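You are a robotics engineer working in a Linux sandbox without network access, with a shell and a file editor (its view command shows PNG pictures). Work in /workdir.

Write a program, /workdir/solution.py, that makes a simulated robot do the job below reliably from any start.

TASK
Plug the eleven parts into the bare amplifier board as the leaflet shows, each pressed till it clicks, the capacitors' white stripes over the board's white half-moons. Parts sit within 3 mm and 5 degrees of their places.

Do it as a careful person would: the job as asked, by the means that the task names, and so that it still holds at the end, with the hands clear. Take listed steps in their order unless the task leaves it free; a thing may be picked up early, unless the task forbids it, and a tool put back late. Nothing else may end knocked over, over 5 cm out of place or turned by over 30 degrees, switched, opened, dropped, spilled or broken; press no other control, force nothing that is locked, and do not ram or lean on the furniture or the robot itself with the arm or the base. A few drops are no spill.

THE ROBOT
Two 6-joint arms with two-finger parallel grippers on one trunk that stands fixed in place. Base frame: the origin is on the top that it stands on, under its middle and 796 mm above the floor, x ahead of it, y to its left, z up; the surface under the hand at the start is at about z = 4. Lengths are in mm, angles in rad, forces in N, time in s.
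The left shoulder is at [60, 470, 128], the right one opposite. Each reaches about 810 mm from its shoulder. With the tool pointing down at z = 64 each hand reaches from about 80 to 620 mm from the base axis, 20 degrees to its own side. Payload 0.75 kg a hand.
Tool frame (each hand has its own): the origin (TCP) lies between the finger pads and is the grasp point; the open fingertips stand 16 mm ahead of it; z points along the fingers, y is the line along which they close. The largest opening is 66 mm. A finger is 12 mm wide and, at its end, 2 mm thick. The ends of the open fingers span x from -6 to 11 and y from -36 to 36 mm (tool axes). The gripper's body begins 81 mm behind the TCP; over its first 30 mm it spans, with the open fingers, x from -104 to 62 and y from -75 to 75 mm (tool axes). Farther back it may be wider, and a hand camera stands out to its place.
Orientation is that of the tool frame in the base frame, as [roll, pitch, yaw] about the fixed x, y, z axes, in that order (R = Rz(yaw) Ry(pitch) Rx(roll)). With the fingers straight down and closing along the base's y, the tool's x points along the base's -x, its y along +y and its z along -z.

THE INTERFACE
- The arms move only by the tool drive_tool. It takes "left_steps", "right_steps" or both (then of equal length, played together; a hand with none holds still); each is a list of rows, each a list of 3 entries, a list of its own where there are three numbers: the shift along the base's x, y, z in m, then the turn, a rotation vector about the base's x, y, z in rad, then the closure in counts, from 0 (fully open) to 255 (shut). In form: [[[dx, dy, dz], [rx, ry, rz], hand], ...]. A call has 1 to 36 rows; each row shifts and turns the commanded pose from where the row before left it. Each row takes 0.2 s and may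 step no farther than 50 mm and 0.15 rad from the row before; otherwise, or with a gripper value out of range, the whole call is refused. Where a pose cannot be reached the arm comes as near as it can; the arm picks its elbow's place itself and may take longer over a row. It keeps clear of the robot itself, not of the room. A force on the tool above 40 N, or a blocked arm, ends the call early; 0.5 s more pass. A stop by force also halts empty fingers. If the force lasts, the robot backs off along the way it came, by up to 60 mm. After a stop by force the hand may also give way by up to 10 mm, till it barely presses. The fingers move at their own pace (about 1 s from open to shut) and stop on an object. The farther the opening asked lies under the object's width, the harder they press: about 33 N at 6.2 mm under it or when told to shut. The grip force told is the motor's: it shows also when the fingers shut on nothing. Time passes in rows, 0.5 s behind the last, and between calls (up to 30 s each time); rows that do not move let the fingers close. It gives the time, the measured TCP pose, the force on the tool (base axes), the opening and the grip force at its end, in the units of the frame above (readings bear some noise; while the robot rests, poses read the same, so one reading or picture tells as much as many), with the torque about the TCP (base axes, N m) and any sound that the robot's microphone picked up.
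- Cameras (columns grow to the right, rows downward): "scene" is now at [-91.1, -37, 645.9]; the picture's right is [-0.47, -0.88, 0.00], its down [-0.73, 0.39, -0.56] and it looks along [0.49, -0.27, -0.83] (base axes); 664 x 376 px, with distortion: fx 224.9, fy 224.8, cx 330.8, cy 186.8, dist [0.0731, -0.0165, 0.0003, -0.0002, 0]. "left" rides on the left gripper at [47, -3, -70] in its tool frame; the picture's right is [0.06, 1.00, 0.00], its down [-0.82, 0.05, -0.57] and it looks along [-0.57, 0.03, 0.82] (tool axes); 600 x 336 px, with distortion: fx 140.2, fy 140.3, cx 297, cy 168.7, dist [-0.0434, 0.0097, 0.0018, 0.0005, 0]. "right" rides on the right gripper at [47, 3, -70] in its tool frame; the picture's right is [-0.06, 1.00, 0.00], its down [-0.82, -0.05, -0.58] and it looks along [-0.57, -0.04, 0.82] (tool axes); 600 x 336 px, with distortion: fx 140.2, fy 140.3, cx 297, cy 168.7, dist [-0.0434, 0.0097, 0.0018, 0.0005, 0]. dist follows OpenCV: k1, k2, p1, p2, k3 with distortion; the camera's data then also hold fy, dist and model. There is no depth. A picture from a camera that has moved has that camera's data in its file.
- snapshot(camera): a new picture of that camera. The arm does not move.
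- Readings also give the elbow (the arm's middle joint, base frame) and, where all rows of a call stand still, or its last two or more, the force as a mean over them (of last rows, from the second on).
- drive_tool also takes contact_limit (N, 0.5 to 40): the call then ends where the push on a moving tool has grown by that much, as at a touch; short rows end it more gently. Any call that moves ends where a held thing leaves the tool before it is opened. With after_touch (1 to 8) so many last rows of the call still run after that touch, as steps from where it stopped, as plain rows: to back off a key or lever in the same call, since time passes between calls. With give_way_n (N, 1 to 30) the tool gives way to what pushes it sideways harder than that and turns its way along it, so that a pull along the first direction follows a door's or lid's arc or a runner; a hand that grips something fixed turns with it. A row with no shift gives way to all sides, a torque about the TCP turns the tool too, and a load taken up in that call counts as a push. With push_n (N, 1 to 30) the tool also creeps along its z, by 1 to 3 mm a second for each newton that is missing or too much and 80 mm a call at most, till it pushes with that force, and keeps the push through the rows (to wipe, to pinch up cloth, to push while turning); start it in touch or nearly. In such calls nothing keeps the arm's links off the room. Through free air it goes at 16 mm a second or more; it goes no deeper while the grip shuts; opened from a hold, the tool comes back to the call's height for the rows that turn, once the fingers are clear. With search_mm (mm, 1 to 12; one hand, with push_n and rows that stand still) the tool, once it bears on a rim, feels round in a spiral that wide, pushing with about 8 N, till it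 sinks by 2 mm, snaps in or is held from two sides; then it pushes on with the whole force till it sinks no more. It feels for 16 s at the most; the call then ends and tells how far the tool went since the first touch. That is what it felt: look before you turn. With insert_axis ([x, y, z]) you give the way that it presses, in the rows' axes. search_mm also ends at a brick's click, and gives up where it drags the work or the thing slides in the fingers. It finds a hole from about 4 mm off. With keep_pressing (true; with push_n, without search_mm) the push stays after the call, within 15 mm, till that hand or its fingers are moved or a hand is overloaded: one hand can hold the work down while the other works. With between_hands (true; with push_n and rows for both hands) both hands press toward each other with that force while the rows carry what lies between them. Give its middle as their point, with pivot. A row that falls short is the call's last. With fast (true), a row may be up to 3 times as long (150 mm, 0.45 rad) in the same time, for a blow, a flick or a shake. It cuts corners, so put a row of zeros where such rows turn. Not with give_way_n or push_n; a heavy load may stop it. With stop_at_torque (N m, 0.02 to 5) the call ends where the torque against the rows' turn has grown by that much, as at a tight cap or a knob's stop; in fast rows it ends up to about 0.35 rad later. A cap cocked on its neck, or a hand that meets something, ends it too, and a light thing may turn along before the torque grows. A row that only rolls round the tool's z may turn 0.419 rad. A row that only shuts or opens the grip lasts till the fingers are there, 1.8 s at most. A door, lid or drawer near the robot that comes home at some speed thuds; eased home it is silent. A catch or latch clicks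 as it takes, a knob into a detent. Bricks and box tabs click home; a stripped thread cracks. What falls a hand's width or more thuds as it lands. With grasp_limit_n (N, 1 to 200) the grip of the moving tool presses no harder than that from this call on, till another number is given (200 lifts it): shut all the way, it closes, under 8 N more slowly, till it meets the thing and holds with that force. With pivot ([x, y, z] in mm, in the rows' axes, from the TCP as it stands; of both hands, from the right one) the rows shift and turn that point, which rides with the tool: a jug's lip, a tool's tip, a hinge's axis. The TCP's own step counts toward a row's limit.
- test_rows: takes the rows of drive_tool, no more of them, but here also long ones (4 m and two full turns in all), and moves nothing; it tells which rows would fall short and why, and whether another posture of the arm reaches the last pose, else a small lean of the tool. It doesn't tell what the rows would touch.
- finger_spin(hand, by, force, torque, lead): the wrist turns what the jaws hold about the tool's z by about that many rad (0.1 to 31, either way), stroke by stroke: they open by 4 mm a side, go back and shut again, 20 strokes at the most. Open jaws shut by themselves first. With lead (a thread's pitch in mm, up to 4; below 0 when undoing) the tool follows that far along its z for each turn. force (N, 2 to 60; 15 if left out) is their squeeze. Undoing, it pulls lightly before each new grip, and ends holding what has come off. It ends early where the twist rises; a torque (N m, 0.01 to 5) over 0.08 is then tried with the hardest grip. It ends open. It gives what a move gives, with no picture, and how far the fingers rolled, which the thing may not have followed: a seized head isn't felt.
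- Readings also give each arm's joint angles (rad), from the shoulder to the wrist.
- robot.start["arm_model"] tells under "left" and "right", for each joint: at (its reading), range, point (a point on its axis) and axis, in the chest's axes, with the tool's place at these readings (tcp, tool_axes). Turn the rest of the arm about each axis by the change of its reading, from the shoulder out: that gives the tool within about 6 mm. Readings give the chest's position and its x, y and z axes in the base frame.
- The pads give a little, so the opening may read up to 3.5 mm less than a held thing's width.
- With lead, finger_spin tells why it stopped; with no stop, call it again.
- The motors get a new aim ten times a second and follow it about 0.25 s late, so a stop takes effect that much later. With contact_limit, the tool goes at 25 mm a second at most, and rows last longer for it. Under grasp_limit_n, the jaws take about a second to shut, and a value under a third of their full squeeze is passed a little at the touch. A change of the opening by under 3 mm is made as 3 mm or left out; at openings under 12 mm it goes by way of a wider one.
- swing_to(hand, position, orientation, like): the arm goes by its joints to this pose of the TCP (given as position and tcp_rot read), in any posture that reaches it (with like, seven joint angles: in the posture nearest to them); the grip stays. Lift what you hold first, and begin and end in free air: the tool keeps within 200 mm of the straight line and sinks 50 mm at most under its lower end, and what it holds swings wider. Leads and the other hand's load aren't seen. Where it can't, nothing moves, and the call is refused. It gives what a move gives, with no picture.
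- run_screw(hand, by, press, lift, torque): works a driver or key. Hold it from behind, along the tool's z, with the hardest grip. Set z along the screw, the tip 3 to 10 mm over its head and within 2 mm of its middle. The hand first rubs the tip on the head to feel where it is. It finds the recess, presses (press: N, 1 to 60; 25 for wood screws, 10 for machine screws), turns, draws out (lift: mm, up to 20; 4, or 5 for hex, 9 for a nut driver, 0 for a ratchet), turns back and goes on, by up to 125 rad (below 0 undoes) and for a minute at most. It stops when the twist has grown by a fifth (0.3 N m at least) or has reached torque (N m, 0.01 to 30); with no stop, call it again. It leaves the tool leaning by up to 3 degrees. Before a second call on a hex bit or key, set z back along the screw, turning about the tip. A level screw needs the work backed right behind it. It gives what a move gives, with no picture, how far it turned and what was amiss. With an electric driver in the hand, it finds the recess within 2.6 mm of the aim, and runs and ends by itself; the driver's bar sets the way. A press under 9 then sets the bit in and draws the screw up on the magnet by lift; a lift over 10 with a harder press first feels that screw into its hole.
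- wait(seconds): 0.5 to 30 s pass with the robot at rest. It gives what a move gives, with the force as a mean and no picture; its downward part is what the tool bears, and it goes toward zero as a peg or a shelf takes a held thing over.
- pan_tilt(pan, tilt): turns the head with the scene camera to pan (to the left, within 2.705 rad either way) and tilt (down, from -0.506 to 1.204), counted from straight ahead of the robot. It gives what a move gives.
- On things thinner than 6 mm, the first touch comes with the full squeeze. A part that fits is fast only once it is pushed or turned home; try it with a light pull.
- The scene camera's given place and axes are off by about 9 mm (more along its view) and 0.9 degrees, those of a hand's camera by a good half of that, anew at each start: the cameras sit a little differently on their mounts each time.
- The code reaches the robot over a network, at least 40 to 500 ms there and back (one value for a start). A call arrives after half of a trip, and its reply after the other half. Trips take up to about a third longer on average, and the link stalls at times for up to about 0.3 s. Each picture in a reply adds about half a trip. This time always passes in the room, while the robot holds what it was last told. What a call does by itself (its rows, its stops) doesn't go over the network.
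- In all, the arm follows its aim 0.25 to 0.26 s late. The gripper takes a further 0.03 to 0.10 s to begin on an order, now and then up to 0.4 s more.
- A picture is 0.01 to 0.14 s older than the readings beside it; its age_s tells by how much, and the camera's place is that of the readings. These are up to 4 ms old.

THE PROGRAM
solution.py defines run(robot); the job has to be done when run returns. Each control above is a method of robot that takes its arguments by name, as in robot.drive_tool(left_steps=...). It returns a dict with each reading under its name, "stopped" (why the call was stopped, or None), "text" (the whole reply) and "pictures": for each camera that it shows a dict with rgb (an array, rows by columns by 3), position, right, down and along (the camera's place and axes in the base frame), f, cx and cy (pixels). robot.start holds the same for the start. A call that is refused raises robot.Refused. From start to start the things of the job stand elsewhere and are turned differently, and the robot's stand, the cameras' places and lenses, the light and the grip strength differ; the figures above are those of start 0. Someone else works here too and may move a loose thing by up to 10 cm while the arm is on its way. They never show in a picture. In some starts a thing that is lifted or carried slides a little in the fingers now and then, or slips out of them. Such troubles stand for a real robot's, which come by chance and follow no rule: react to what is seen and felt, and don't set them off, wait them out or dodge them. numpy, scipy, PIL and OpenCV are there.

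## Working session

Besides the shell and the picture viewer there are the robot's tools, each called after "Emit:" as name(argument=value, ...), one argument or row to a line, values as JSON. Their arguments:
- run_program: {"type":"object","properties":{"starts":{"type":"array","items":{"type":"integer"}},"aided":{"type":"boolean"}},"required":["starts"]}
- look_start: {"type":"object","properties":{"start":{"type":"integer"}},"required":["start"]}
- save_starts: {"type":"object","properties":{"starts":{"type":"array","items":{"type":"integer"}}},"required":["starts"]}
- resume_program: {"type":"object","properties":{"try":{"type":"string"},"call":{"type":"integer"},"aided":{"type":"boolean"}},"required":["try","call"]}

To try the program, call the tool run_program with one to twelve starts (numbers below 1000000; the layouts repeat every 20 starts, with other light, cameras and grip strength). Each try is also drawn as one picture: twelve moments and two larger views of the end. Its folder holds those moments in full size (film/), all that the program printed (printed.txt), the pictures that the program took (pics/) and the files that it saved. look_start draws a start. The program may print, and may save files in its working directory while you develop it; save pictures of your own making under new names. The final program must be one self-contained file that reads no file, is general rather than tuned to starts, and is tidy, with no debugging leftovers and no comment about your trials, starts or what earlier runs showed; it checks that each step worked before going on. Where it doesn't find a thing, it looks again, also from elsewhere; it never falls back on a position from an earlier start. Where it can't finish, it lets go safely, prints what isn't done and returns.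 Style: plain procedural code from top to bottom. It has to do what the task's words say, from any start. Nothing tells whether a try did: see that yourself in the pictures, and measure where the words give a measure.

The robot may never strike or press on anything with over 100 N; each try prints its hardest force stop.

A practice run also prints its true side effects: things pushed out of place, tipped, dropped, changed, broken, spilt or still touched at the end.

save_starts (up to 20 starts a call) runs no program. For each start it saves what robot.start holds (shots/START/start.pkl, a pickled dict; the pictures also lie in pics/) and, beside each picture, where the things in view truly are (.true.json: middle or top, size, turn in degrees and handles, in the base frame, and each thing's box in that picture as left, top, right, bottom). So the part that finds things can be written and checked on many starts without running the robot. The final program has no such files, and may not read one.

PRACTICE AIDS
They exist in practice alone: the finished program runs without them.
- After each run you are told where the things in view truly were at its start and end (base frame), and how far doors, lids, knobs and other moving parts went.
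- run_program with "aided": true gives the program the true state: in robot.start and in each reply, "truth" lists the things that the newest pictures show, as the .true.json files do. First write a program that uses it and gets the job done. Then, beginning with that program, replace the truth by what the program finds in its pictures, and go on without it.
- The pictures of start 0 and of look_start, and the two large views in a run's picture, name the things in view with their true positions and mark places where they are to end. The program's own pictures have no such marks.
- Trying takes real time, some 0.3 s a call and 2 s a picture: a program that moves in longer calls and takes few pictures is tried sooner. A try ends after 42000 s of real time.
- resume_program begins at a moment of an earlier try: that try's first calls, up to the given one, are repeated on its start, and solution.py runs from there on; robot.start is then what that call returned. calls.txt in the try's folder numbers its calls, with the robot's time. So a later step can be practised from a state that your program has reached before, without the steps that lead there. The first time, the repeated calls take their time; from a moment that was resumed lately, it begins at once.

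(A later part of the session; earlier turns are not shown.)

```bash
cd /workdir && cat src/30_see.py
```

```text
# ---------------------------------------------------------------- cameras

CAMERA_MOUNTS = {'left': pose((47.5, -3.1, -70.7), (-0.4899, -0.4615, 1.4593)),
                 'right': pose((47.5, 2.5, -69.2), (-0.4687, -0.4981, 1.5741))}
MOUNT_ERRORS = np.array([3.5, 3.5, 6, 0.008, 0.008, 0.008])


def project(view, points, camera=None):
    """The pixels (column, row) at which a view shows points."""
    camera = view['camera'] if camera is None else camera
    local = (points - camera[:3, 3]) @ camera[:3, :3]
    depth = np.maximum(local[..., 2], 1e-3)
    x, y = local[..., 0] / depth, local[..., 1] / depth
    k1, k2, p1, p2, k3 = view['dist']
    r2 = np.minimum(x * x + y * y, 9 if view['hand'] else 3.5)
    scale = 1 + r2 * (k1 + r2 * (k2 + r2 * k3))
    return np.stack([view['f'] * (x * scale + 2 * p1 * x * y + p2 * (r2 + 2 * x * x)) + view['cx'],
                     view['fy'] * (y * scale + p1 * (r2 + 2 * y * y) + 2 * p2 * x * y) + view['cy']], -1)


def pixel_rays(view):
    """The direction that each pixel of a hand's camera looks in, in the camera's axes."""
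    arm = ARM[view['hand']]
    if 'rays' not in arm:
        rows, columns = np.indices(view['rgb'].shape[:2])
        lens = np.array([[view['f'], 0, view['cx']], [0, view['fy'], view['cy']], [0, 0, 1]])
        flat = cv2.undistortPointsIter(np.stack([columns, rows], -1).reshape(-1, 1, 2).astype(float), lens,
                                       np.array(view['dist']), None, None, (cv2.TERM_CRITERIA_COUNT, 40, 0))
        arm['rays'] = np.dstack([flat.reshape(*rows.shape, 2), np.ones(rows.shape)]).astype(np.float32)
    return arm['rays']


def cover(view, points, camera=None):
    """The pixels that a convex thing covers."""
    camera = view['camera'] if camera is None else camera
    mask = np.zeros(view['rgb'].shape[:2], np.uint8)
    local = apply(inverse(camera), points)
    if local[:, 2].min() > 3:
        ring = points[cv2.convexHull((local[:, :2] / local[:, 2:]).astype(np.float32), returnPoints=False)[:, 0]]
        outline = np.concatenate([np.linspace(a, b, 8) for a, b in zip(ring, np.roll(ring, -1, 0))])
        cv2.fillPoly(mask, [np.round(np.clip(project(view, outline, camera), -2000, 2000) * 8).astype(np.int32)], 1, shift=3)
    return mask > 0


def grown(mask, pixels):
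    return cv2.dilate(mask.astype(np.uint8), cv2.getStructuringElement(cv2.MORPH_ELLIPSE, (2 * pixels + 1,) * 2)) > 0


def unhidden(view):
    """The pixels of a hand's picture that its own gripper leaves free."""
    hidden = pixel_rays(view)[..., 1] > 1.05
    hidden[[0, -1]] = hidden[:, [0, -1]] = True
    for side in (1, -1):
        sections = [finger_section(section, view['opening'], side) for section in FINGER]
        for near, far in zip(sections, sections[1:]):
            hidden = hidden | cover(view, np.r_[near, far], ARM[view['hand']]['eye'])
        tip = project(view, sections[1][0], ARM[view['hand']]['eye']).astype(int)
        hidden[tip[1]:, slice(tip[0] + 25, None) if side > 0 else slice(0, max(tip[0] - 25, 0))] = True
    return ~grown(hidden, 2)


def place_view(view):
    """Works out where a hand's picture was taken from, by the present calibration."""
    view['tool'] = tool_pose(view['hand'], view['joints'])
    view['camera'] = view['tool'] @ ARM[view['hand']]['eye']
    view['free'] = unhidden(view)
    hue = ARM[view['hand']]['tint']
    view['white'] = hue * np.percentile((view['rgb'][view['free']][::7] / hue).min(1), 85).astype(np.float32)
    return view


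def tint(views):
    """The colour cast of a camera, from the brightest pale things in its pictures."""
    casts = []
    for view in views:
        pixels = view['rgb'][view['free'] & (view['rgb'].max(2) < 253)][::7]
        white = np.median(pixels[pixels.min(1) >= np.percentile(pixels.min(1), 75)], 0)
        casts.append(white / white[1])
    return np.median(casts, 0).astype(np.float32)


def look(name):
    """Takes a picture with a hand's camera or the scene camera."""
    picture = listen(WORLD['robot'].snapshot(camera=name))['pictures'][name]
    view = {key: picture[key] for key in ('rgb', 'f', 'fy', 'cx', 'cy', 'dist')}
    if name in HANDS:
        return place_view(dict(view, hand=name, joints=ARM[name]['joints'].copy(), opening=ARM[name]['opening']))
    axes = Rotation.from_matrix(np.c_[picture['right'], picture['down'], picture['along']])
    return dict(view, hand=None, camera=pose(picture['position'], axes.as_rotvec()),
                free=np.ones(picture['rgb'].shape[:2], bool))


def sample(view, points, image=None):
    """The colours at a grid of points, and which of these points the view shows."""
    pixels = project(view, points).astype(np.float32)
    colours = cv2.remap(view['rgb'] if image is None else image, pixels[..., 0], pixels[..., 1], cv2.INTER_LINEAR)
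    shown = cv2.remap(view['free'].astype(np.uint8), pixels[..., 0], pixels[..., 1], cv2.INTER_NEAREST) > 0
    return colours.astype(np.float32), shown


def plane(frame, xs, ys):
    """A grid of points in the x-y plane of a frame."""
    return apply(frame, corners(xs, ys, [0])).reshape(len(xs), len(ys), 3)


def aimed(hand, point, distance, attitude, drop):
    """The tool's pose with this attitude whose camera has a point so many degrees below the fingertips."""
    sight = apply(attitude @ ARM[hand]['eye'] @ turn('x', drop), [0, 0, distance]) - attitude[:3, 3]
    result = attitude.copy()
    result[:3, 3] = point - sight
    return result


# ---------------------------------------------------------------- where each camera sits on its hand

FINGER_EDGES = (((-22, 5.8, -40), (-2.2, 0.3, 13.8), 20), ((0.5, 0.1, 16), (6.3, 0.1, 16), 5),
                ((8.6, 2.9, 14.2), (14.9, 15.9, -16.4), 14))


def find_edges(image, pixels, normals, reach):
    """Moves pixels along their normals onto the step from dark to bright; tells where the step is clean."""
    offsets = np.arange(-reach - 4, reach + 4.01, 0.25)
    probes = pixels[:, None] + normals[:, None] * offsets[:, None]
    levels = map_coordinates(image, [probes[..., 1], probes[..., 0]], order=1, mode='nearest')
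    steepest = ((levels[:, 8:] - levels[:, :-8]) * (levels[:, :-8] < 110))[:, 12:-12].argmax(1) + 16
    steps = np.take_along_axis(levels, steepest[:, None] + np.arange(-12, 13), 1)
    dark, bright = steps[:, :3].mean(1), steps[:, -3:].mean(1)
    found = offsets[steepest] + 3.125 - (steps - dark[:, None]).sum(1) / np.maximum(bright - dark, 1) / 4
    return pixels + normals * found[:, None], (bright - dark > 60) & (np.diff(steps).min(1) > -2.5)


def calibrate_eye(hand, views):
    """Finds the camera's pose on the hand from the outline of the fingers; tells whether they were seen well."""
    values = np.zeros(6)
    points = np.concatenate([np.linspace(a, b, count) for a, b, count in FINGER_EDGES])
    along = np.concatenate([np.tile(np.subtract(b, a), (count, 1)) for a, b, count in FINGER_EDGES])

    def eye(unknowns):
        return CAMERA_MOUNTS[hand] @ nudge(unknowns * MOUNT_ERRORS)

    def residuals(unknowns):
        return np.concatenate([((project(view, edge, eye(unknowns)) - pixels) * normals).sum(1) / 0.15
                               for view, edge, pixels, normals in found] + [unknowns])

    for reach in (24, 16, 8, 4, 2):
        found = []
        for view, side in itertools.product(views, (1, -1)):
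            edge = (points + [0, view['opening'] / 2, 0]) * [1, side, 1]
            pixels = project(view, edge, eye(values))
            tangents = project(view, edge + along * [1, side, 1] * 1e-3, eye(values)) - pixels
            normals = side * tangents[:, ::-1] * [1, -1] / np.linalg.norm(tangents, axis=1)[:, None]
            pixels, clean = find_edges(view['rgb'].max(2).astype(np.float32), pixels, normals, reach)
            found.append((view, edge[clean], pixels[clean], normals[clean]))
        values = fit(residuals, values, 6)
    ARM[hand]['eye'] = eye(values)
    return np.sum(np.abs(residuals(values)) < 2.5) > 70


# ---------------------------------------------------------------- the board

# The board's frame lies in the middle of its top, with x toward the leaflet and y to the left.
BOARD_TOP = 25.0
BOARD_SIZE = (55, 84)
# Kind of part, the middle of its place, the distance of its two holes, and the printed outline's size along x and y.
SITES = (('terminal', -36, -20, 15, 14.7, 26.8), ('terminal', -36, -64, 15, 14.7, 26.8),
         ('relay', -36, 62, 13, 18.2, 21.7), ('relay', -36, 22, 13, 18.2, 21.7),
         ('film capacitor', 0, 10, 17.5, 14.7, 26), ('choke', 0, 58, 8, 19.7, 19.7),
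         ('blue capacitor', 0, -46, 7, 19.8, 19.8),
         ('cooler', 36, -66, 11, 24.9, 19.8), ('transformer', 36, 58, 20, 27, 33),
         ('tall capacitor', 36, 10, 10, 24.8, 24.8), ('tall capacitor', 36, -28, 10, 24.8, 24.8))
STRIPED = ('blue capacitor', 'tall capacitor')
PRINT_CELL = 0.2


def board_print():
    """How white each spot of the board is, from -60 to 60 in x and from -90 to 90 in y."""
    xs, ys = np.meshgrid(np.arange(-60, 60.01, PRINT_CELL), np.arange(-90, 90.01, PRINT_CELL), indexing='ij')
    white = np.zeros(xs.shape)

    def inside(distance):
        return np.clip(0.5 - distance / PRINT_CELL, 0, 1)

    for kind, x, y, spacing, depth, width in SITES:
        dx, dy = xs - x, ys - y
        rim = np.hypot(dx, dy) - width / 2 if depth == width else np.maximum(abs(dx) - depth / 2, abs(dy) - width / 2)
        white = np.maximum(white, inside(abs(rim) - 0.35))
        if kind in STRIPED:
            white = np.maximum(white, inside(np.maximum(rim, dy)))
        for radius, level in ((2.9, 0.6), (1.6, -0.15)):
            white += (level - white) * inside(np.hypot(dx, abs(dy) - spacing / 2) - radius)
    return cv2.GaussianBlur(white.astype(np.float32), (0, 0), 1.2)


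BOARD_PRINT = board_print()


def greenness(colours):
    red, green, blue = np.moveaxis(colours, -1, 0)
    return np.clip((green - np.maximum(red, 0.85 * blue)) / (green + 10) * 8 - 1, -1, 1)


def spot_board(view, guess, reach, angles, scales, step):
    """The board's pose near a guess, from its green face; also the picture's scale and the match, up to 1."""
    xs, ys = np.arange(-reach - 70, reach + 70.1, step), np.arange(-reach - 100, reach + 100.1, step)
    colours, shown = sample(view, plane(guess, xs, ys))
    seen = (greenness(colours) * shown).astype(np.float32)
    white = cv2.GaussianBlur(BOARD_PRINT, (0, 0), step / PRINT_CELL / 2)
    best = -1e9, guess, 1.0
    for angle, scale in itertools.product(angles, scales):
        grid = plane(turn('z', -angle), np.arange(-70, 70.1, step), np.arange(-100, 100.1, step)) / scale
        face = 1 - 3 * map_coordinates(white, [(grid[..., 0] + 60) / PRINT_CELL, (grid[..., 1] + 90) / PRINT_CELL], order=1)
        beyond = np.maximum(abs(grid[..., 0]) - BOARD_SIZE[0], abs(grid[..., 1]) - BOARD_SIZE[1])
        model = np.where(beyond < 0, np.maximum(face, -1), -1.0 * (beyond < 10)).astype(np.float32)
        scores = cv2.matchTemplate(seen, model, cv2.TM_CCORR) / np.sqrt(np.abs(model).sum() * 23000 / step**2)
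        _, score, _, (column, row) = cv2.minMaxLoc(scores)
        if score > best[0]:
            best = score, guess @ shift(row * step - reach, column * step - reach) @ turn('z', angle), scale
    return best[1], best[2], best[0]


def align_board(view, camera, usable, blurs):
    """Refines a camera's pose in the board's frame on the print. Gives the pose and its information, or None."""
    smooth = cv2.GaussianBlur(view['rgb'].astype(np.float32), (0, 0), 1.0)
    plain = ((smooth[..., 1] > 1.25 * smooth[..., 0]) | (smooth.min(2) > 90)).astype(np.uint8)
    usable = usable & ~grown(cv2.morphologyEx(plain, cv2.MORPH_CLOSE, np.ones((7, 7), np.uint8)) == 0, 2)
    left, top, width, height = cv2.boundingRect((cover(view, corners((-70, 70), (-100, 100), [0]), camera) & usable).astype(np.uint8))
    if width * height < 900:
        return None
    window = np.s_[top:top + height, left:left + width]
    rays, usable, red = pixel_rays(view)[window], usable[window], view['rgb'][window][..., 0].astype(np.float32)
    for blur in blurs:
        directions = rays @ camera[:3, :3].T.astype(np.float32)
        hits = (camera[:3, 3] - directions * camera[2, 3] / np.minimum(directions[..., 2:], -1e-3)).astype(np.float32)
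        mask = usable & (abs(hits[..., 0]) < BOARD_SIZE[0] - 2) & (abs(hits[..., 1]) < BOARD_SIZE[1] - 2)
        if mask.sum() < 600:
            return None
        fine = cv2.resize((hits[..., :2] + np.float32([60, 90])) / np.float32(PRINT_CELL), None, fx=3, fy=3)
        model = cv2.remap(BOARD_PRINT, fine[..., 1], fine[..., 0], cv2.INTER_LINEAR)
        model, image = cv2.GaussianBlur(cv2.resize(model, (width, height), interpolation=cv2.INTER_AREA), (0, 0), 0.8), red
        if blur:
            share = cv2.GaussianBlur(mask.astype(np.float32), (0, 0), blur) + 1e-6
            model, image = (cv2.GaussianBlur(layer * mask, (0, 0), blur) / share for layer in (model, red))
        points, slope = hits[mask].astype(float), np.stack(np.gradient(model)[::-1], -1)[mask]
        pixels = project(view, points, camera)
        terms = [model[mask], np.ones(len(points)), points[:, 0] / 50, points[:, 1] / 80]
        for step in np.diag([0.1] * 3 + [1e-3] * 3):
            terms.append(((pixels - project(view, points, camera @ nudge(step))) * slope).sum(1) / step.max())
        terms, weights = np.array(terms), np.ones(len(points))
        for _ in range(3):
            normal = (terms * weights) @ terms.T + np.diag([1e-6] * 4 + [1e-4] * 3 + [1] * 3)
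            solution = np.linalg.solve(normal, (terms * weights) @ image[mask])
            misfit = image[mask] - solution @ terms
            weights = 1 / (1 + (misfit / (4 * np.median(abs(misfit)) + 3)) ** 2)
        camera = camera @ nudge(solution[4:] / max(solution[0], 60))
    if np.corrcoef(model[mask], image[mask])[0, 1] < 0.75:
        return None
    spread = np.linalg.inv(normal)[4:, 4:] * (3.5 * misfit.std() / solution[0]) ** 2
    return camera, spread


def board_in_view(view, reach):
    """The camera's pose in the board's frame and its covariance, or None; the board is within reach of where expected."""
    usable = view['free'] & ~parts_mask(view)
    camera = inverse(WORLD['board']) @ view['camera']
    if reach > 4:
        found, scale, _ = spot_board(view, WORLD['board'], reach, (-8, -4, 0, 4, 8), (0.9, 0.95, 1, 1.05, 1.1), 2.0)
        camera = inverse(found) @ view['camera']
        camera[:3, 3] /= scale
    return align_board(view, camera, usable, (4, 3, 2, 2, 1.5, 1, 0.5, 0, 0) if reach > 4 else (2, 1, 0.5, 0, 0))


# ---------------------------------------------------------------- calibrating the arms on the board

# Yaw, pitch and roll of the hands, from straight down, for the pictures of the board.
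CALIBRATION_ATTITUDES = {'right': ((0, -10, 0), (-10, -5, 28), (-40, 8, 0), (-85, -5, -10), (10, -30, -15), (50, 0, 0),
                                   (95, -30, 0), (150, 0, -25)),
                         'left': ((-50, -35, 0), (-10, -10, -30), (25, -5, -35), (-85, -35, 0), (-130, -15, 30),
                                  (-170, 0, 35))}
BOARD_ERRORS = np.array([15, 15, 1.5, 0.04])


def attitude(yaw, pitch=0.0, roll=0.0):
    return turn('z', yaw) @ turn('y', pitch) @ turn('x', roll) @ DOWN


def solve_arms(sightings, rough):
    """Fits the board's pose and both arms' errors to the pictures of the board."""
    def board(unknowns):
        x, y, z, yaw = unknowns[:4] * BOARD_ERRORS
        return rough @ pose((x, y, z), (0, 0, yaw))

    def errors(unknowns, hand):
        return unknowns[4:].reshape(2, -1)[HANDS.index(hand)] * ARM_ERRORS

    def residuals(unknowns):
        misfits = [unknowns]
        for view, camera, whiten in sightings:
            hand = view['hand']
            expected = tool_pose(hand, view['joints'], errors(unknowns, hand)) @ ARM[hand]['eye']
            misfits.append(whiten @ twist(inverse(board(unknowns) @ camera) @ expected))
        return np.concatenate(misfits)

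    values = fit(residuals, np.zeros(4 + 2 * len(ARM_ERRORS)), 4)
    WORLD['board'] = WORLD['bench'] = board(values)
    for hand in HANDS:
        ARM[hand]['errors'] = errors(values, hand)
    return residuals(values)


def standpoint(hand, point, attitude_, nearest, drop, room=25.0):
    """The nearest pose with this attitude from which a hand sees a point, or None."""
    heights, points = widened(height_map(), 10), hand_points(hand)
    for distance in np.arange(nearest, nearest + 260, 15):
        goal = aimed(hand, point, distance, attitude_, drop)
        if reachable(joints_for(hand, goal), 0.05) and headroom(heights, goal, points) > room:
            return goal
    return None


def calibrate_hand(hand, sightings, rough):
    """Calibrates one camera on its fingers and one arm on the board. Gives the pictures, or None."""
    views = []
    for x, y in ((190, 130), (160, 60), (170, 220)):
        if travel(hand, shift(x, y * SIDE[hand], 140) @ attitude(0, 35)):
            for opening in (26, WIDEST):
                set_opening(hand, opening)
                views.append(look(hand))
            if calibrate_eye(hand, views[-2:]):
                break
    else:
        return None
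    count = 0
    for angles in CALIBRATION_ATTITUDES[hand]:
        goal = standpoint(hand, WORLD['board'][:3, 3], attitude(*angles), 150 if count else 220, 28)
        if goal is None or not travel(hand, goal):
            continue
        views.append(look(hand))
        found = board_in_view(views[-1], 24 if count else 60)
        if found is not None:
            whiten = np.linalg.cholesky(np.linalg.inv(found[1] + np.diag([0.15] * 3 + [0.0008] * 3) ** 2)).T
            sightings.append((views[-1], found[0], whiten))
            solve_arms(sightings, rough)
            count += 1
    return views if count >= 3 else None


def find_board():
    """The board's rough pose from the scene camera, or None."""
    for pan, tilt in ((-0.2, 0.95), (0.3, 0.9), (-0.7, 0.9)):
        read(WORLD['robot'].pan_tilt(pan=pan, tilt=tilt))
        view = look('scene')
        found, _, score = spot_board(view, shift(360, 0, BOARD_TOP), 330, range(-30, 31, 3), [1.0], 3.0)
        if score > 0.5:
            return found
    return None
```

```bash
cd /workdir && cat src/50_find.py
```

```text
# ---------------------------------------------------------------- finding the stands and the parts

# In the bench's frame, which is where the board lies at first.
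TABLE_TOP = -25.6
MAT_TOP = -21.6
MAT_FRONT = -72.0
STAND_TOP = -9.2


def fixtures():
    return [{'shape': HOLDER, 'pose': WORLD['board']}] + WORLD['stands']


def resting_parts(but=None):
    return [part for part in WORLD['parts'] if part['pose'] is not None and part is not but]


def middle_of(part):
    return apply(part['pose'], part['shape']['middle'])


def lies_on(fixture, points):
    return np.all(abs(apply(inverse(fixture['pose']), points)[..., :2]) < fixture['shape']['hull'].max(0)[:2], -1)


def floor_under(points):
    """The height of the table, the mat, the stands or the board under points."""
    level = WORLD['bench'][2, 3] + np.where(apply(inverse(WORLD['bench']), points)[..., 0] > MAT_FRONT, MAT_TOP, TABLE_TOP)
    for fixture in fixtures():
        level = np.where(lies_on(fixture, points), fixture['pose'][2, 3], level)
    return level


def parts_mask(view):
    """The pixels that the known parts cover."""
    mask = np.zeros(view['free'].shape, bool)
    for part in WORLD['parts']:
        placed = view['tool'] @ part['in hand'] if part is ARM[view['hand']]['held'] else part['pose']
        if placed is not None:
            mask |= cover(view, apply(placed, part['shape']['hull']))
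    return grown(mask, 3)


def layers(views, points, images):
    """The images' values at a grid of points, for each view that looks down on them; NaN where it does not."""
    stack = []
    for view, image in zip(views, images):
        values, shown = sample(view, points, image)
        sight = points - view['camera'][:3, 3]
        distance = np.linalg.norm(sight, axis=-1)
        shown &= (-sight[..., 2] > 0.5 * distance) & (distance < 380) & (sight @ view['camera'][:3, 2] > 0)
        values[~shown] = np.nan
        stack.append(values)
    return np.array(stack)


def typical(stack, share=0.5):
    """The value that this share of the views stays under; zero where there is none."""
    ranks = np.round(np.maximum(np.isfinite(stack).sum(0) - 1, 0) * share).astype(int)
    return np.nan_to_num(np.take_along_axis(np.sort(stack, 0), ranks[None], 0)[0])


def mosaic(views, points):
    return typical(layers(views, points, [view['rgb'] / view['white'] for view in views]))


def patches(views, point, radius, count, others):
    """Patches from the views that show a point best, from as different sides as may be."""
    offers = []
    for view in views:
        column, row = np.round(project(view, point)).astype(int)
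        sight = view['camera'][:3, 3] - point
        distance = np.linalg.norm(sight)
        if 0 <= row < view['free'].shape[0] and 0 <= column < view['free'].shape[1] and view['free'][row, column] \
                and sight[2] > 0.4 * distance:
            offers.append([distance, sight / distance, view])
    pieces = []
    while offers and len(pieces) < count:
        _, direction, view = offers.pop(int(np.argmin([offer[0] for offer in offers])))
        piece = patch(view, point, radius, others)
        if piece is not None and piece['shown'].mean() > 0.5:
            pieces.append(piece)
            for offer in offers:
                offer[0] *= 1 + 0.5 * np.exp(-np.sum((offer[1] - direction) ** 2) / 0.15)
    return pieces


def find_stand(views, colour, guess, reach):
    """The pose of a stand near a guess, or None."""
    seen = mosaic(views, plane(guess, np.arange(-reach - 70, reach + 71, 2), np.arange(-reach - 90, reach + 91, 2)))
    best = 0.3, None
    for angle in range(-20, 21, 2):
        x, y, _ = abs(plane(turn('z', -angle), np.arange(-70, 71, 2), np.arange(-90, 91, 2))).transpose(2, 0, 1)
        top = np.array(MATERIALS[colour][0]) * np.clip(abs(x - SLOTS[1]) / 4, 0.4, 0.9)[..., None]
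        model = np.where(((x < STAND_SIZE[0]) & (y < STAND_SIZE[1]))[..., None], top, (0.68, 0.66, 0.62))
        weights = ((x < STAND_SIZE[0] + 6) & (y < STAND_SIZE[1] + 8)).astype(np.float32)
        scores = cv2.matchTemplate(seen, model.astype(np.float32), cv2.TM_CCOEFF_NORMED, mask=weights)
        _, score, _, (column, row) = cv2.minMaxLoc(np.nan_to_num(scores, posinf=0))
        if score > best[0]:
            best = score, guess @ shift(2 * row - reach, 2 * column - reach) @ turn('z', angle)
    if best[1] is None:
        return None
    pieces = patches(views, best[1][:3, 3], 100, 4, fixtures()[:1])
    return match(pieces, STANDS[colour], best[1], (4, 4, 0.1, 1e-4, 1e-4, 0.05), (2, 1, 0.5, 0, 0))[0]


def unlikeness(colours, material):
    """The squared distance of colours from a material's, in units of what is usual."""
    base, dimmest, brightest = MATERIALS[material]
    base = np.float32(base)
    lit = np.clip(colours @ base / (base @ base), dimmest, brightest)
    return ((colours - lit[..., None] * base) ** 2).sum(-1) / (0.05 + 0.1 * lit * base.max()) ** 2


def likeness(view, material):
    """How much each pixel looks like a material. The cooler's metal is known by the ripple of its fins."""
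    colours = view['rgb'] / view['white']
    if material != 'metal':
        return np.exp(-unlikeness(colours, material))
    grey = colours.max(2)
    ripple = cv2.morphologyEx(grey, cv2.MORPH_CLOSE, np.ones((3, 3), np.uint8)) - grey
    return cv2.blur(np.minimum(ripple * 10, 1), (3, 3)) * (grey - colours.min(2) < 0.15)


def peaks(votes, least):
    """The local maxima of a map, best first."""
    found = np.argwhere((votes == cv2.dilate(votes, np.ones((9, 9), np.uint8))) & (votes > least))
    return sorted(map(tuple, found), key=lambda peak: -votes[peak])


def coloured_spots(views, form):
    """The spots on the bench that look most like a kind of part."""
    points = plane(WORLD['bench'], np.arange(-220, 92, 2.0), np.arange(-340, 341, 2.0))
    points[..., 2] = floor_under(points)
    images = [likeness(view, form['key']) * ~parts_mask(view) for view in views]
    votes = np.max([typical(layers(views, points + (0, 0, height), images), 0.5) for height in (6, 13)], 0)
    votes = cv2.GaussianBlur(votes, (0, 0), form['size'].mean() / 5)
    xx, yy, xy = (cv2.Sobel(votes, -1, dx, dy) for dx, dy in ((2, 0), (0, 2), (1, 1)))
    roundness = (-(xx + yy) - np.hypot(xx - yy, 2 * xy)) * form['size'].mean() ** 2 / 100
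    return [points[peak] for peak in peaks(roundness, 0.03)]


def blocked_spots(views):
    """The spots where something stands over a slot."""
    spots = []
    for stand, x in itertools.product(WORLD['stands'], SLOTS):
        points = plane(stand['pose'], x + np.array([-5, 0, 5]), np.arange(-68, 69, 2.0))
        levels = layers(views, points, [view['rgb'].max(2) for view in views])
        depths = typical(1 - levels[:, 1] / np.maximum(levels[:, [0, 2]].min(1), 1), 0.8)
        hidden = cv2.GaussianBlur(1 - depths[None] / max(np.percentile(depths, 80), 0.05), (0, 0), 3)
        spots += [points[1, peak[1]] for peak in peaks(hidden, 0.4)]
    return spots


def lying_attitudes(form):
    """The ways in which a part can lie on a flat top."""
    rolls = (0, 90) if len(form['turns']) > 1 else (0, 90, 180, 270)
    return [turn('y', 90) @ turn('z', roll) for roll in rolls] + [turn('y', 180)]


def laid(form, attitude_, point):
    """The pose of a part that rests in an attitude with its middle over a point."""
    placed = shift(*point) @ attitude_ @ shift(*-form['middle'])
    return shift(z=floor_under(np.array(point, float)) - apply(placed, form['body'])[:, 2].min()) @ placed


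def upright(placed):
    return placed[2, 2] > 0.95


def spreads_at(form, placed):
    """How far a resting part may be from its expected pose."""
    if upright(placed):
        return 3, 5, 0.15, 0.003, 0.003, 0.002 if form['kind'] == 'choke' else 0.1
    return 6, 6, 2, 0.1, 0.1, 0.3


def sweep(pieces, form, placed, shifts):
    """The best of these shifts of a placed shape, by how its colours stand out in the patches, and that score."""
    names = ['none'] + [solid['material'] for solid in form['solids'] for _ in solid['faces']]
    total, middle = 0, apply(placed, form['middle'])
    for piece in pieces:
        if 'gains' not in piece:
            size = len(piece['shown']) // 3 * 2 + 1
            plain = cv2.medianBlur(np.clip(piece['colours'] * 180, 0, 255).astype(np.uint8), size) / np.float32(180)
            oddness = np.log1p(((piece['colours'] - plain) ** 2).sum(2) / 0.12**2)
            usable = piece['shown'] & (piece['others'][::2, ::2] < 1 / np.linalg.norm(middle - piece['camera'][:3, 3]))
            piece['gains'] = {name: (np.minimum(oddness, 2) - np.log1p(unlikeness(piece['colours'], name)) * 1.3) * usable
                              for name in set(names[1:])}
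        labels = cast(piece, form, placed)[1][::2, ::2]
        scores = sum(cv2.filter2D(gains, -1, (np.array(names) == name)[labels].astype(np.float32),
                                  borderType=cv2.BORDER_CONSTANT) for name, gains in piece['gains'].items())
        local = apply(inverse(piece['camera']), np.r_[[middle], middle + shifts])
        flat = local[:, 1::-1] / local[:, 2:] / piece['pitch']
        total += map_coordinates(scores, (flat[1:] - flat[0]).T + len(scores) // 2, order=1) / max((labels > 0).sum(), 1)
    return shift(*shifts[np.argmax(total)]) @ placed, total.max() / len(pieces)


def guesses(views, form, point, others, reach=18):
    """The rough poses that a part near a point may have, each with its score, best first."""
    point = np.r_[point[:2], floor_under(point)]
    pieces = patches(views, point + (0, 0, 9), np.linalg.norm(form['size']) / 2 + reach, 3, others)
    if not pieces:
        return []
    steps = np.arange(-reach, reach + 1, 1.5)
    spots = point + corners(steps, steps, [0])
    spots[:, 2] = floor_under(spots)
    found = [sweep(pieces, form, laid(form, turn('z', yaw) @ attitude_, point), spots - point)
             for attitude_ in lying_attitudes(form) for yaw in range(0, 360, 20)]
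    for stand, x, angle in itertools.product(WORLD['stands'], SLOTS, (0,) if len(form['turns']) > 1 else (0, 180)):
        local = apply(inverse(stand['pose']), point)
        if abs(local[0] - x) < reach and abs(local[1]) < STAND_SIZE[1] + 10:
            placed, score = sweep(pieces, form, stand['pose'] @ shift(x, local[1]) @ turn('z', angle),
                                  corners(np.arange(-7.5, 8, 1.5), steps, [0]) @ stand['pose'][:3, :3].T)
            found.append((placed, score + 0.1))
    return sorted(found, key=lambda entry: -entry[1])


def recognise(views, form, rough, others):
    """Fits a part from rough poses. Gives each fit with its verdict, best first."""
    middle = apply(rough[0], form['middle'])
    pieces = patches(views, middle, np.linalg.norm(form['size']) / 2 + 8, 5, others)
    tries = [(guess, guess, None) for guess in rough]
    for count, blurs in ((20, (1, 0.5)), (7, (0.5, 0, 0, 0))):
        tries = [(guess, *match(pieces, form, guess, spreads_at(form, guess), blurs, placed))
                 for guess, placed, _ in tries[:count]]
        tries.sort(key=lambda entry: -entry[2][0] * (1.05 if upright(entry[0]) else 1))
    return [entry[1:] for entry in tries]


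def merit(form, placed, verdict):
    """How convincing a fit is; a true one comes to about one or more."""
    x, y, _ = apply(inverse(WORLD['bench']) @ placed, form['middle'])
    gain, misfit = verdict[:2] / max(verdict[2], 100)
    unusual = (x < -230 or x > 82 or abs(y) > 280) * (1.5 if form['key'] in ('black', 'metal') else 0.4)
    return (gain - max(0, misfit - 0.6) - unusual) / (1.0 if form['kind'] == 'cooler' else 2.3)


def difference(form, first, second):
    """How far apart two poses of a part are, in mm and in rad, allowing for its symmetry."""
    distance = np.linalg.norm(apply(first, form['middle']) - apply(second, form['middle']))
    return distance, min(np.linalg.norm(twist(inverse(first) @ second @ turn('z', angle))[3:]) for angle in form['turns'])


def adopt(part, fits):
    """Takes the best fit as a part's pose, and notes whether the other ways round fit clearly worse."""
    form, (placed, verdict) = part['shape'], fits[0]
    rivals = [other[0] for rival, other in fits if difference(form, placed, rival)[1] > 0.6
              and upright(rival) >= upright(placed)]
    part.update(pose=placed, merit=merit(form, placed, verdict), sure=max(rivals, default=0) < 0.97 * verdict[0])


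def search(views):
    """Finds, in these pictures, the parts whose place is not known."""
    for part in WORLD['parts']:
        if part['pose'] is not None:
            continue
        form, others = part['shape'], fixtures() + resting_parts()
        spots = coloured_spots(views, form)[:14 if form['key'] == 'black' else 4]
        spots = (blocked_spots(views) if form['key'] in ('black', 'metal') else []) + spots
        taken = [middle_of(other) for other in resting_parts()]
        best = 0.75, None
        for spot in spots:
            if any(np.hypot(*(spot - place)[:2]) < 11 for place in taken):
                continue
            rough = guesses(views, form, spot, others)
            if not rough or rough[0][1] < 0.1:
                continue
            fits = recognise(views, form, [placed for placed, _ in rough], others)
            middle = apply(fits[0][0], form['middle'])
            if all(np.hypot(*(middle - place)[:2]) > 11 for place in taken) and merit(form, *fits[0]) > best[0]:
                best = merit(form, *fits[0]), fits
                if best[0] > 1.12:
                    break
        if best[1] is not None:
            adopt(part, best[1])


# ---------------------------------------------------------------- what else is on the bench

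LEAFLET_FOOT = 82.0
LEAFLET_LEAN = 20.0
TRUNK_FRONT = 45.0


def find_leaflet(views):
    """The frame of the leaflet's foot: that of the leaning plane on which the pictures agree best."""
    greys = [view['rgb'].mean(2).astype(np.float32) for view in views]
    best = 0.3, WORLD['bench'] @ shift(LEAFLET_FOOT - 10, 0, MAT_TOP)
    for offset, yaw in itertools.product(range(-24, 25, 2), range(-4, 5, 2)):
        foot = WORLD['bench'] @ shift(LEAFLET_FOOT + offset, 70, MAT_TOP) @ turn('z', yaw)
        stack = layers(views, plane(foot @ turn('y', LEAFLET_LEAN - 90), np.arange(8, 130, 3), np.arange(-190, 190, 3)), greys)
        details = np.array([layer - cv2.GaussianBlur(layer, (7, 7), 2.5) for layer in stack])
        known = np.isfinite(details)
        details = np.where(known, details, 0)
        agreement = (details.sum(0) ** 2 - (details**2).sum(0)).sum() / ((known.sum(0) - 1) * (details**2).sum(0) + 1e-9).sum()
        if agreement > best[0]:
            best = agreement, foot
    return best[1]


def map_points():
    return plane(shift(*MAP_ORIGIN), np.arange(MAP_SHAPE[0]) * CELL, np.arange(MAP_SHAPE[1]) * CELL)


def bench_map(views):
    """The heights of the bench and of what lies about on it. Without pictures, all of it counts as crowded."""
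    points = map_points()
    heights = points[..., 2] = floor_under(points)
    x, y, _ = np.moveaxis(apply(inverse(WORLD['bench']), points), -1, 0)
    clutter = np.full(MAP_SHAPE, 55.0)
    if views:
        views = [dict(view, free=view['free'] & ~parts_mask(view)) for view in views]
        seen = mosaic(views, points + (0, 0, 3))
        odd = (np.ptp(seen, axis=2) > 0.17) | (seen.max(2) < 0.4)
        odd &= ~grown(heights > WORLD['bench'][2, 3] + MAT_TOP + 1, 6)
        for part in resting_parts():
            odd &= np.hypot(*np.moveaxis(points - middle_of(part), -1, 0)[:2]) > np.linalg.norm(part['shape']['size']) / 2
        thin, wide = (grown(~grown(~odd, pixels), pixels + spare) for pixels, spare in ((1, 1), (7, 6)))
        _, labels, boxes, _ = cv2.connectedComponentsWithStats(thin.astype(np.uint8))
        thin &= (boxes[:, 2:4].max(1) * CELL > 27)[labels]
        clutter = np.where(wide | (x > 90) | (abs(y) > 345), 55, np.where(thin, np.where(abs(y) > 290, 45, 16), 0))
    slope = apply(inverse(WORLD['leaflet']), points)[..., 0] / np.tan(np.radians(LEAFLET_LEAN))
    leaflet, trunk = np.minimum(slope + 4, 300) * (abs(y - 70) < 240), 170 * (points[..., 0] < TRUNK_FRONT)
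    return np.max([heights, clutter, leaflet, trunk], 0).astype(np.float32)


def height_map(but=None):
    """The heights of the bench, the stands, the board and the parts at rest."""
    heights = WORLD['heights'].copy()
    for thing in fixtures() + resting_parts(but):
        raise_map(heights, apply(thing['pose'], thing['shape']['hull']))
    return heights


# ---------------------------------------------------------------- looking round

# Where each hand looks, in the bench's frame, and its yaw and pitch.
SURVEY = {'right': ((-100, -60, 30, -10), (-110, -220, -30, 0), (-20, -150, 0, -25), (10, -240, -80, 0), (0, -170, 70, -20)),
          'left': ((-120, 120, -60, -15), (-130, 230, 10, 10), (-80, 170, 60, -10), (-20, 250, 0, -20),
                   (-10, 130, -20, -25), (30, 130, -80, -20), (40, 210, -90, 0), (-70, 200, -130, 0))}


def call_up(hand):
    """Makes room for a hand by parking the other one."""
    other = HANDS[1 - HANDS.index(hand)]
    if tool_pose(other)[1, 3] * SIDE[other] < 330 or tool_pose(other)[2, 3] < 200:
        park(other)


def survey(hand, twisted=0.0):
    """Takes pictures all over a hand's half of the bench, with the hand turned by so many degrees more."""
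    call_up(hand)
    views = []
    for x, y, yaw, pitch in SURVEY[hand]:
        goal = standpoint(hand, apply(WORLD['bench'], (x, y, STAND_TOP)), attitude(yaw + twisted, pitch), 150, 22)
        if goal is not None and travel(hand, goal):
            views.append(look(hand))
    return views


def nearer_hand(point):
    return 'left' if point[1] > max(WORLD['bench'][1, 3] + 100, -70) else 'right'


def look_from(hand, point, direction):
    """Takes a close picture of a point from about this direction, or gives None."""
    options = list(itertools.product(range(-180, 180, 30), (-35, -15, 5, 30), (12, 30), (110, 125, 145, 175, 220)))
    goals = np.array([aimed(hand, point, distance, attitude(yaw, pitch), drop) for yaw, pitch, drop, distance in options])
    joints = joints_for(hand, goals)
    distances = np.array(options)[:, 3]
    sights = ((goals @ ARM[hand]['eye'])[:, :3, 3] - point) / distances[:, None]
    costs = np.linalg.norm(sights - direction / np.linalg.norm(direction), axis=1) + distances / 150 \
        + 0.05 * abs(joints - ARM[hand]['joints']).max(1)
    good = reachable(joints, 0.08) & (headroom(widened(height_map(), 10), goals, hand_points(hand)) > 16)
    call_up(hand)
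    for index in [index for index in np.argsort(costs) if good[index]][:4]:
        if travel(hand, goals[index]):
            return look(hand)
    return None


def examine(part):
    """Looks at a part from close by till it is plain how it rests. Gives the pictures."""
    form, views, point = part['shape'], [], middle_of(part)
    hand = nearer_hand(point)
    telling = part['pose'][:3, 0 if abs(part['pose'][2, 2]) > 0.7 else 2] * (1, 1, 0)
    aside = np.cross(telling, (0, 0, 1))
    for direction in (telling, -telling, aside, -aside):
        view = look_from(hand, point, direction + (0, 0, 1.3))
        views += [view] if view else []
        if len(views) < 2:
            continue
        others = fixtures() + resting_parts(part)
        rough = [placed for placed, _ in guesses(views, form, point, others, 12)]
        if rough:
            adopt(part, recognise(views, form, rough, others))
            if part['sure'] and part['merit'] > 1:
                break
    return views


def inspect(part):
    """Examines a part, also where it has got to nearby. Where it is not found, its pose becomes None."""
    part['inspected'] = True
    for _ in range(2):
        views = examine(part)
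        if len(views) < 2 or part['merit'] >= 0.75:
            return
        part['pose'] = None
        search(views)
        if part['pose'] is None:
            break
    part['pose'], WORLD['stale'] = None, True


def refit(part, views, slack=0.05):
    """Corrects a resting part's pose from pictures; gives False where they show that it is not there."""
    form, placed = part['shape'], part['pose'].copy()
    pieces = patches(views, middle_of(part), np.linalg.norm(form['size']) / 2 + 8, 3, fixtures() + resting_parts(part))
    if upright(placed):
        placed[2, 3] = floor_under(placed[:3, 3])
    spreads = spreads_at(form, placed) if upright(placed) else (3, 3, 0.3, 0.02, 0.02, 0.08)
    fitted, verdict = match(pieces, form, placed, spreads, (2, 1, 0.5, 0, 0), slack=slack)
    if merit(form, fitted, verdict) < 0.55:
        return not pieces
    part['pose'] = fitted
    return True


def move_fixture(old, new, parts):
    for part in parts:
        part['pose'] = new @ inverse(old) @ part['pose']
    return new


def track_board(view, reach):
    """Corrects the pose of the board, and of the parts in it, from a picture; tells whether it was seen."""
    found = board_in_view(view, reach)
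    if found is None:
        return False
    whiten = np.linalg.cholesky(np.linalg.inv(found[1] + np.diag([0.05] * 3 + [0.0005] * 3) ** 2)).T
    level = shift(z=WORLD['bench'][2, 3] - WORLD['board'][2, 3]) @ WORLD['board']

    def board(unknowns):
        return level @ pose(unknowns[:3] * (reach, reach, 0.7), unknowns[3:] * (0.002, 0.002, reach / 200))

    def residuals(unknowns):
        return np.r_[whiten @ twist(inverse(board(unknowns) @ found[0]) @ view['camera']), unknowns]

    values = fit(residuals, np.zeros(6), 6) * (1, 1, 1, 0, 0, 1)
    inside = [part for part in resting_parts() if part['site'] is not None]
    WORLD['board'] = move_fixture(WORLD['board'], board(values), inside)
    return True


def locate_board(hand):
    """Looks for the board from well above. Gives the picture in which it was found, or None."""
    call_up(hand)
    for angles in CALIBRATION_ATTITUDES[hand][:4]:
        goal = standpoint(hand, WORLD['board'][:3, 3], attitude(*angles), 190, 28, 45)
        if goal is not None and travel(hand, goal):
            view = look(hand)
            if track_board(view, 110):
                return view
    return None


def track_stand(stand, view, point):
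    """Corrects a stand's pose across its slots from their dark lines; tells whether the picture agrees with it."""
    xs, ys = np.arange(-60, 60.1, 0.25), np.arange(-69, 70, 3.0)
    points = plane(stand['pose'], xs, ys)
    colours, shown = sample(dict(view, free=view['free'] & ~parts_mask(view)), points)
    grey = colours.mean(2)
    dark = np.minimum(2.5 * (1 - grey / (cv2.morphologyEx(grey, cv2.MORPH_CLOSE, np.ones((33, 1))) + 1)), 1)
    profile = np.r_[[-0.5] * 16, [1] * 17, [-0.5] * 16][:, None] / 17
    weights = cv2.erode(shown.astype(np.float32), np.ones((33, 1))) / (1 + np.sum((points - point) ** 2, -1) / 30**2)
    lines = cv2.filter2D(dark, -1, profile) * weights
    pivot = apply(inverse(stand['pose']), point)[1]
    moves = corners(np.arange(-20, 20.1, 0.25), np.arange(-0.1, 0.101, 0.005), [0])
    rows = [(slot + moves[:, :1] - moves[:, 1:2] * (ys - pivot) - xs[0]) * 4 for slot in SLOTS]
    scores, counts = (sum(map_coordinates(layer, [row, 0 * row + np.arange(len(ys))], order=1).sum(1) for row in rows)
                      for layer in (lines, weights))
    best = np.argmax(scores / (counts + 2) - 3 * moves[:, 1] ** 2)
    if scores[best] > 0.3 * counts[best] and counts[best] > 3:
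        across, yaw, _ = moves[best]
        riders = [part for part in resting_parts() if abs(across) > 3 and lies_on(stand, middle_of(part))]
        stand['pose'] = move_fixture(stand['pose'], stand['pose'] @ pose((across, pivot, 0), (0, 0, yaw)) @ shift(y=-pivot), riders)
        return True
    return np.median(counts) < 4


def take_stock(views):
    """Finds the leaflet, the stands and the loose parts in pictures of the whole bench."""
    WORLD['leaflet'] = find_leaflet(views)
    WORLD['stands'] = []
    for colour, y in (('pink', 200), ('white', -200)):
        placed = find_stand(views, colour, WORLD['bench'] @ shift(0, y, STAND_TOP), 120)
        if placed is not None:
            WORLD['stands'].append({'shape': STANDS[colour], 'pose': placed})
    for part in resting_parts():
        if part['site'] is None and not refit(part, views, 0.6):
            part['pose'] = None
    search(views)
    WORLD['heights'] = bench_map(views)


def look_round():
    """Goes over the whole bench again, from other sides each time."""
    WORLD['heights'] = bench_map([])
    WORLD['rounds'] += 1
    views = []
    for hand in ('right', 'left'):
        views += filter(None, [locate_board(hand)])
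        views += survey(hand, (0, 25, -25)[WORLD['rounds'] % 3])
    if views:
        take_stock(views)
    WORLD['stale'] = False
```

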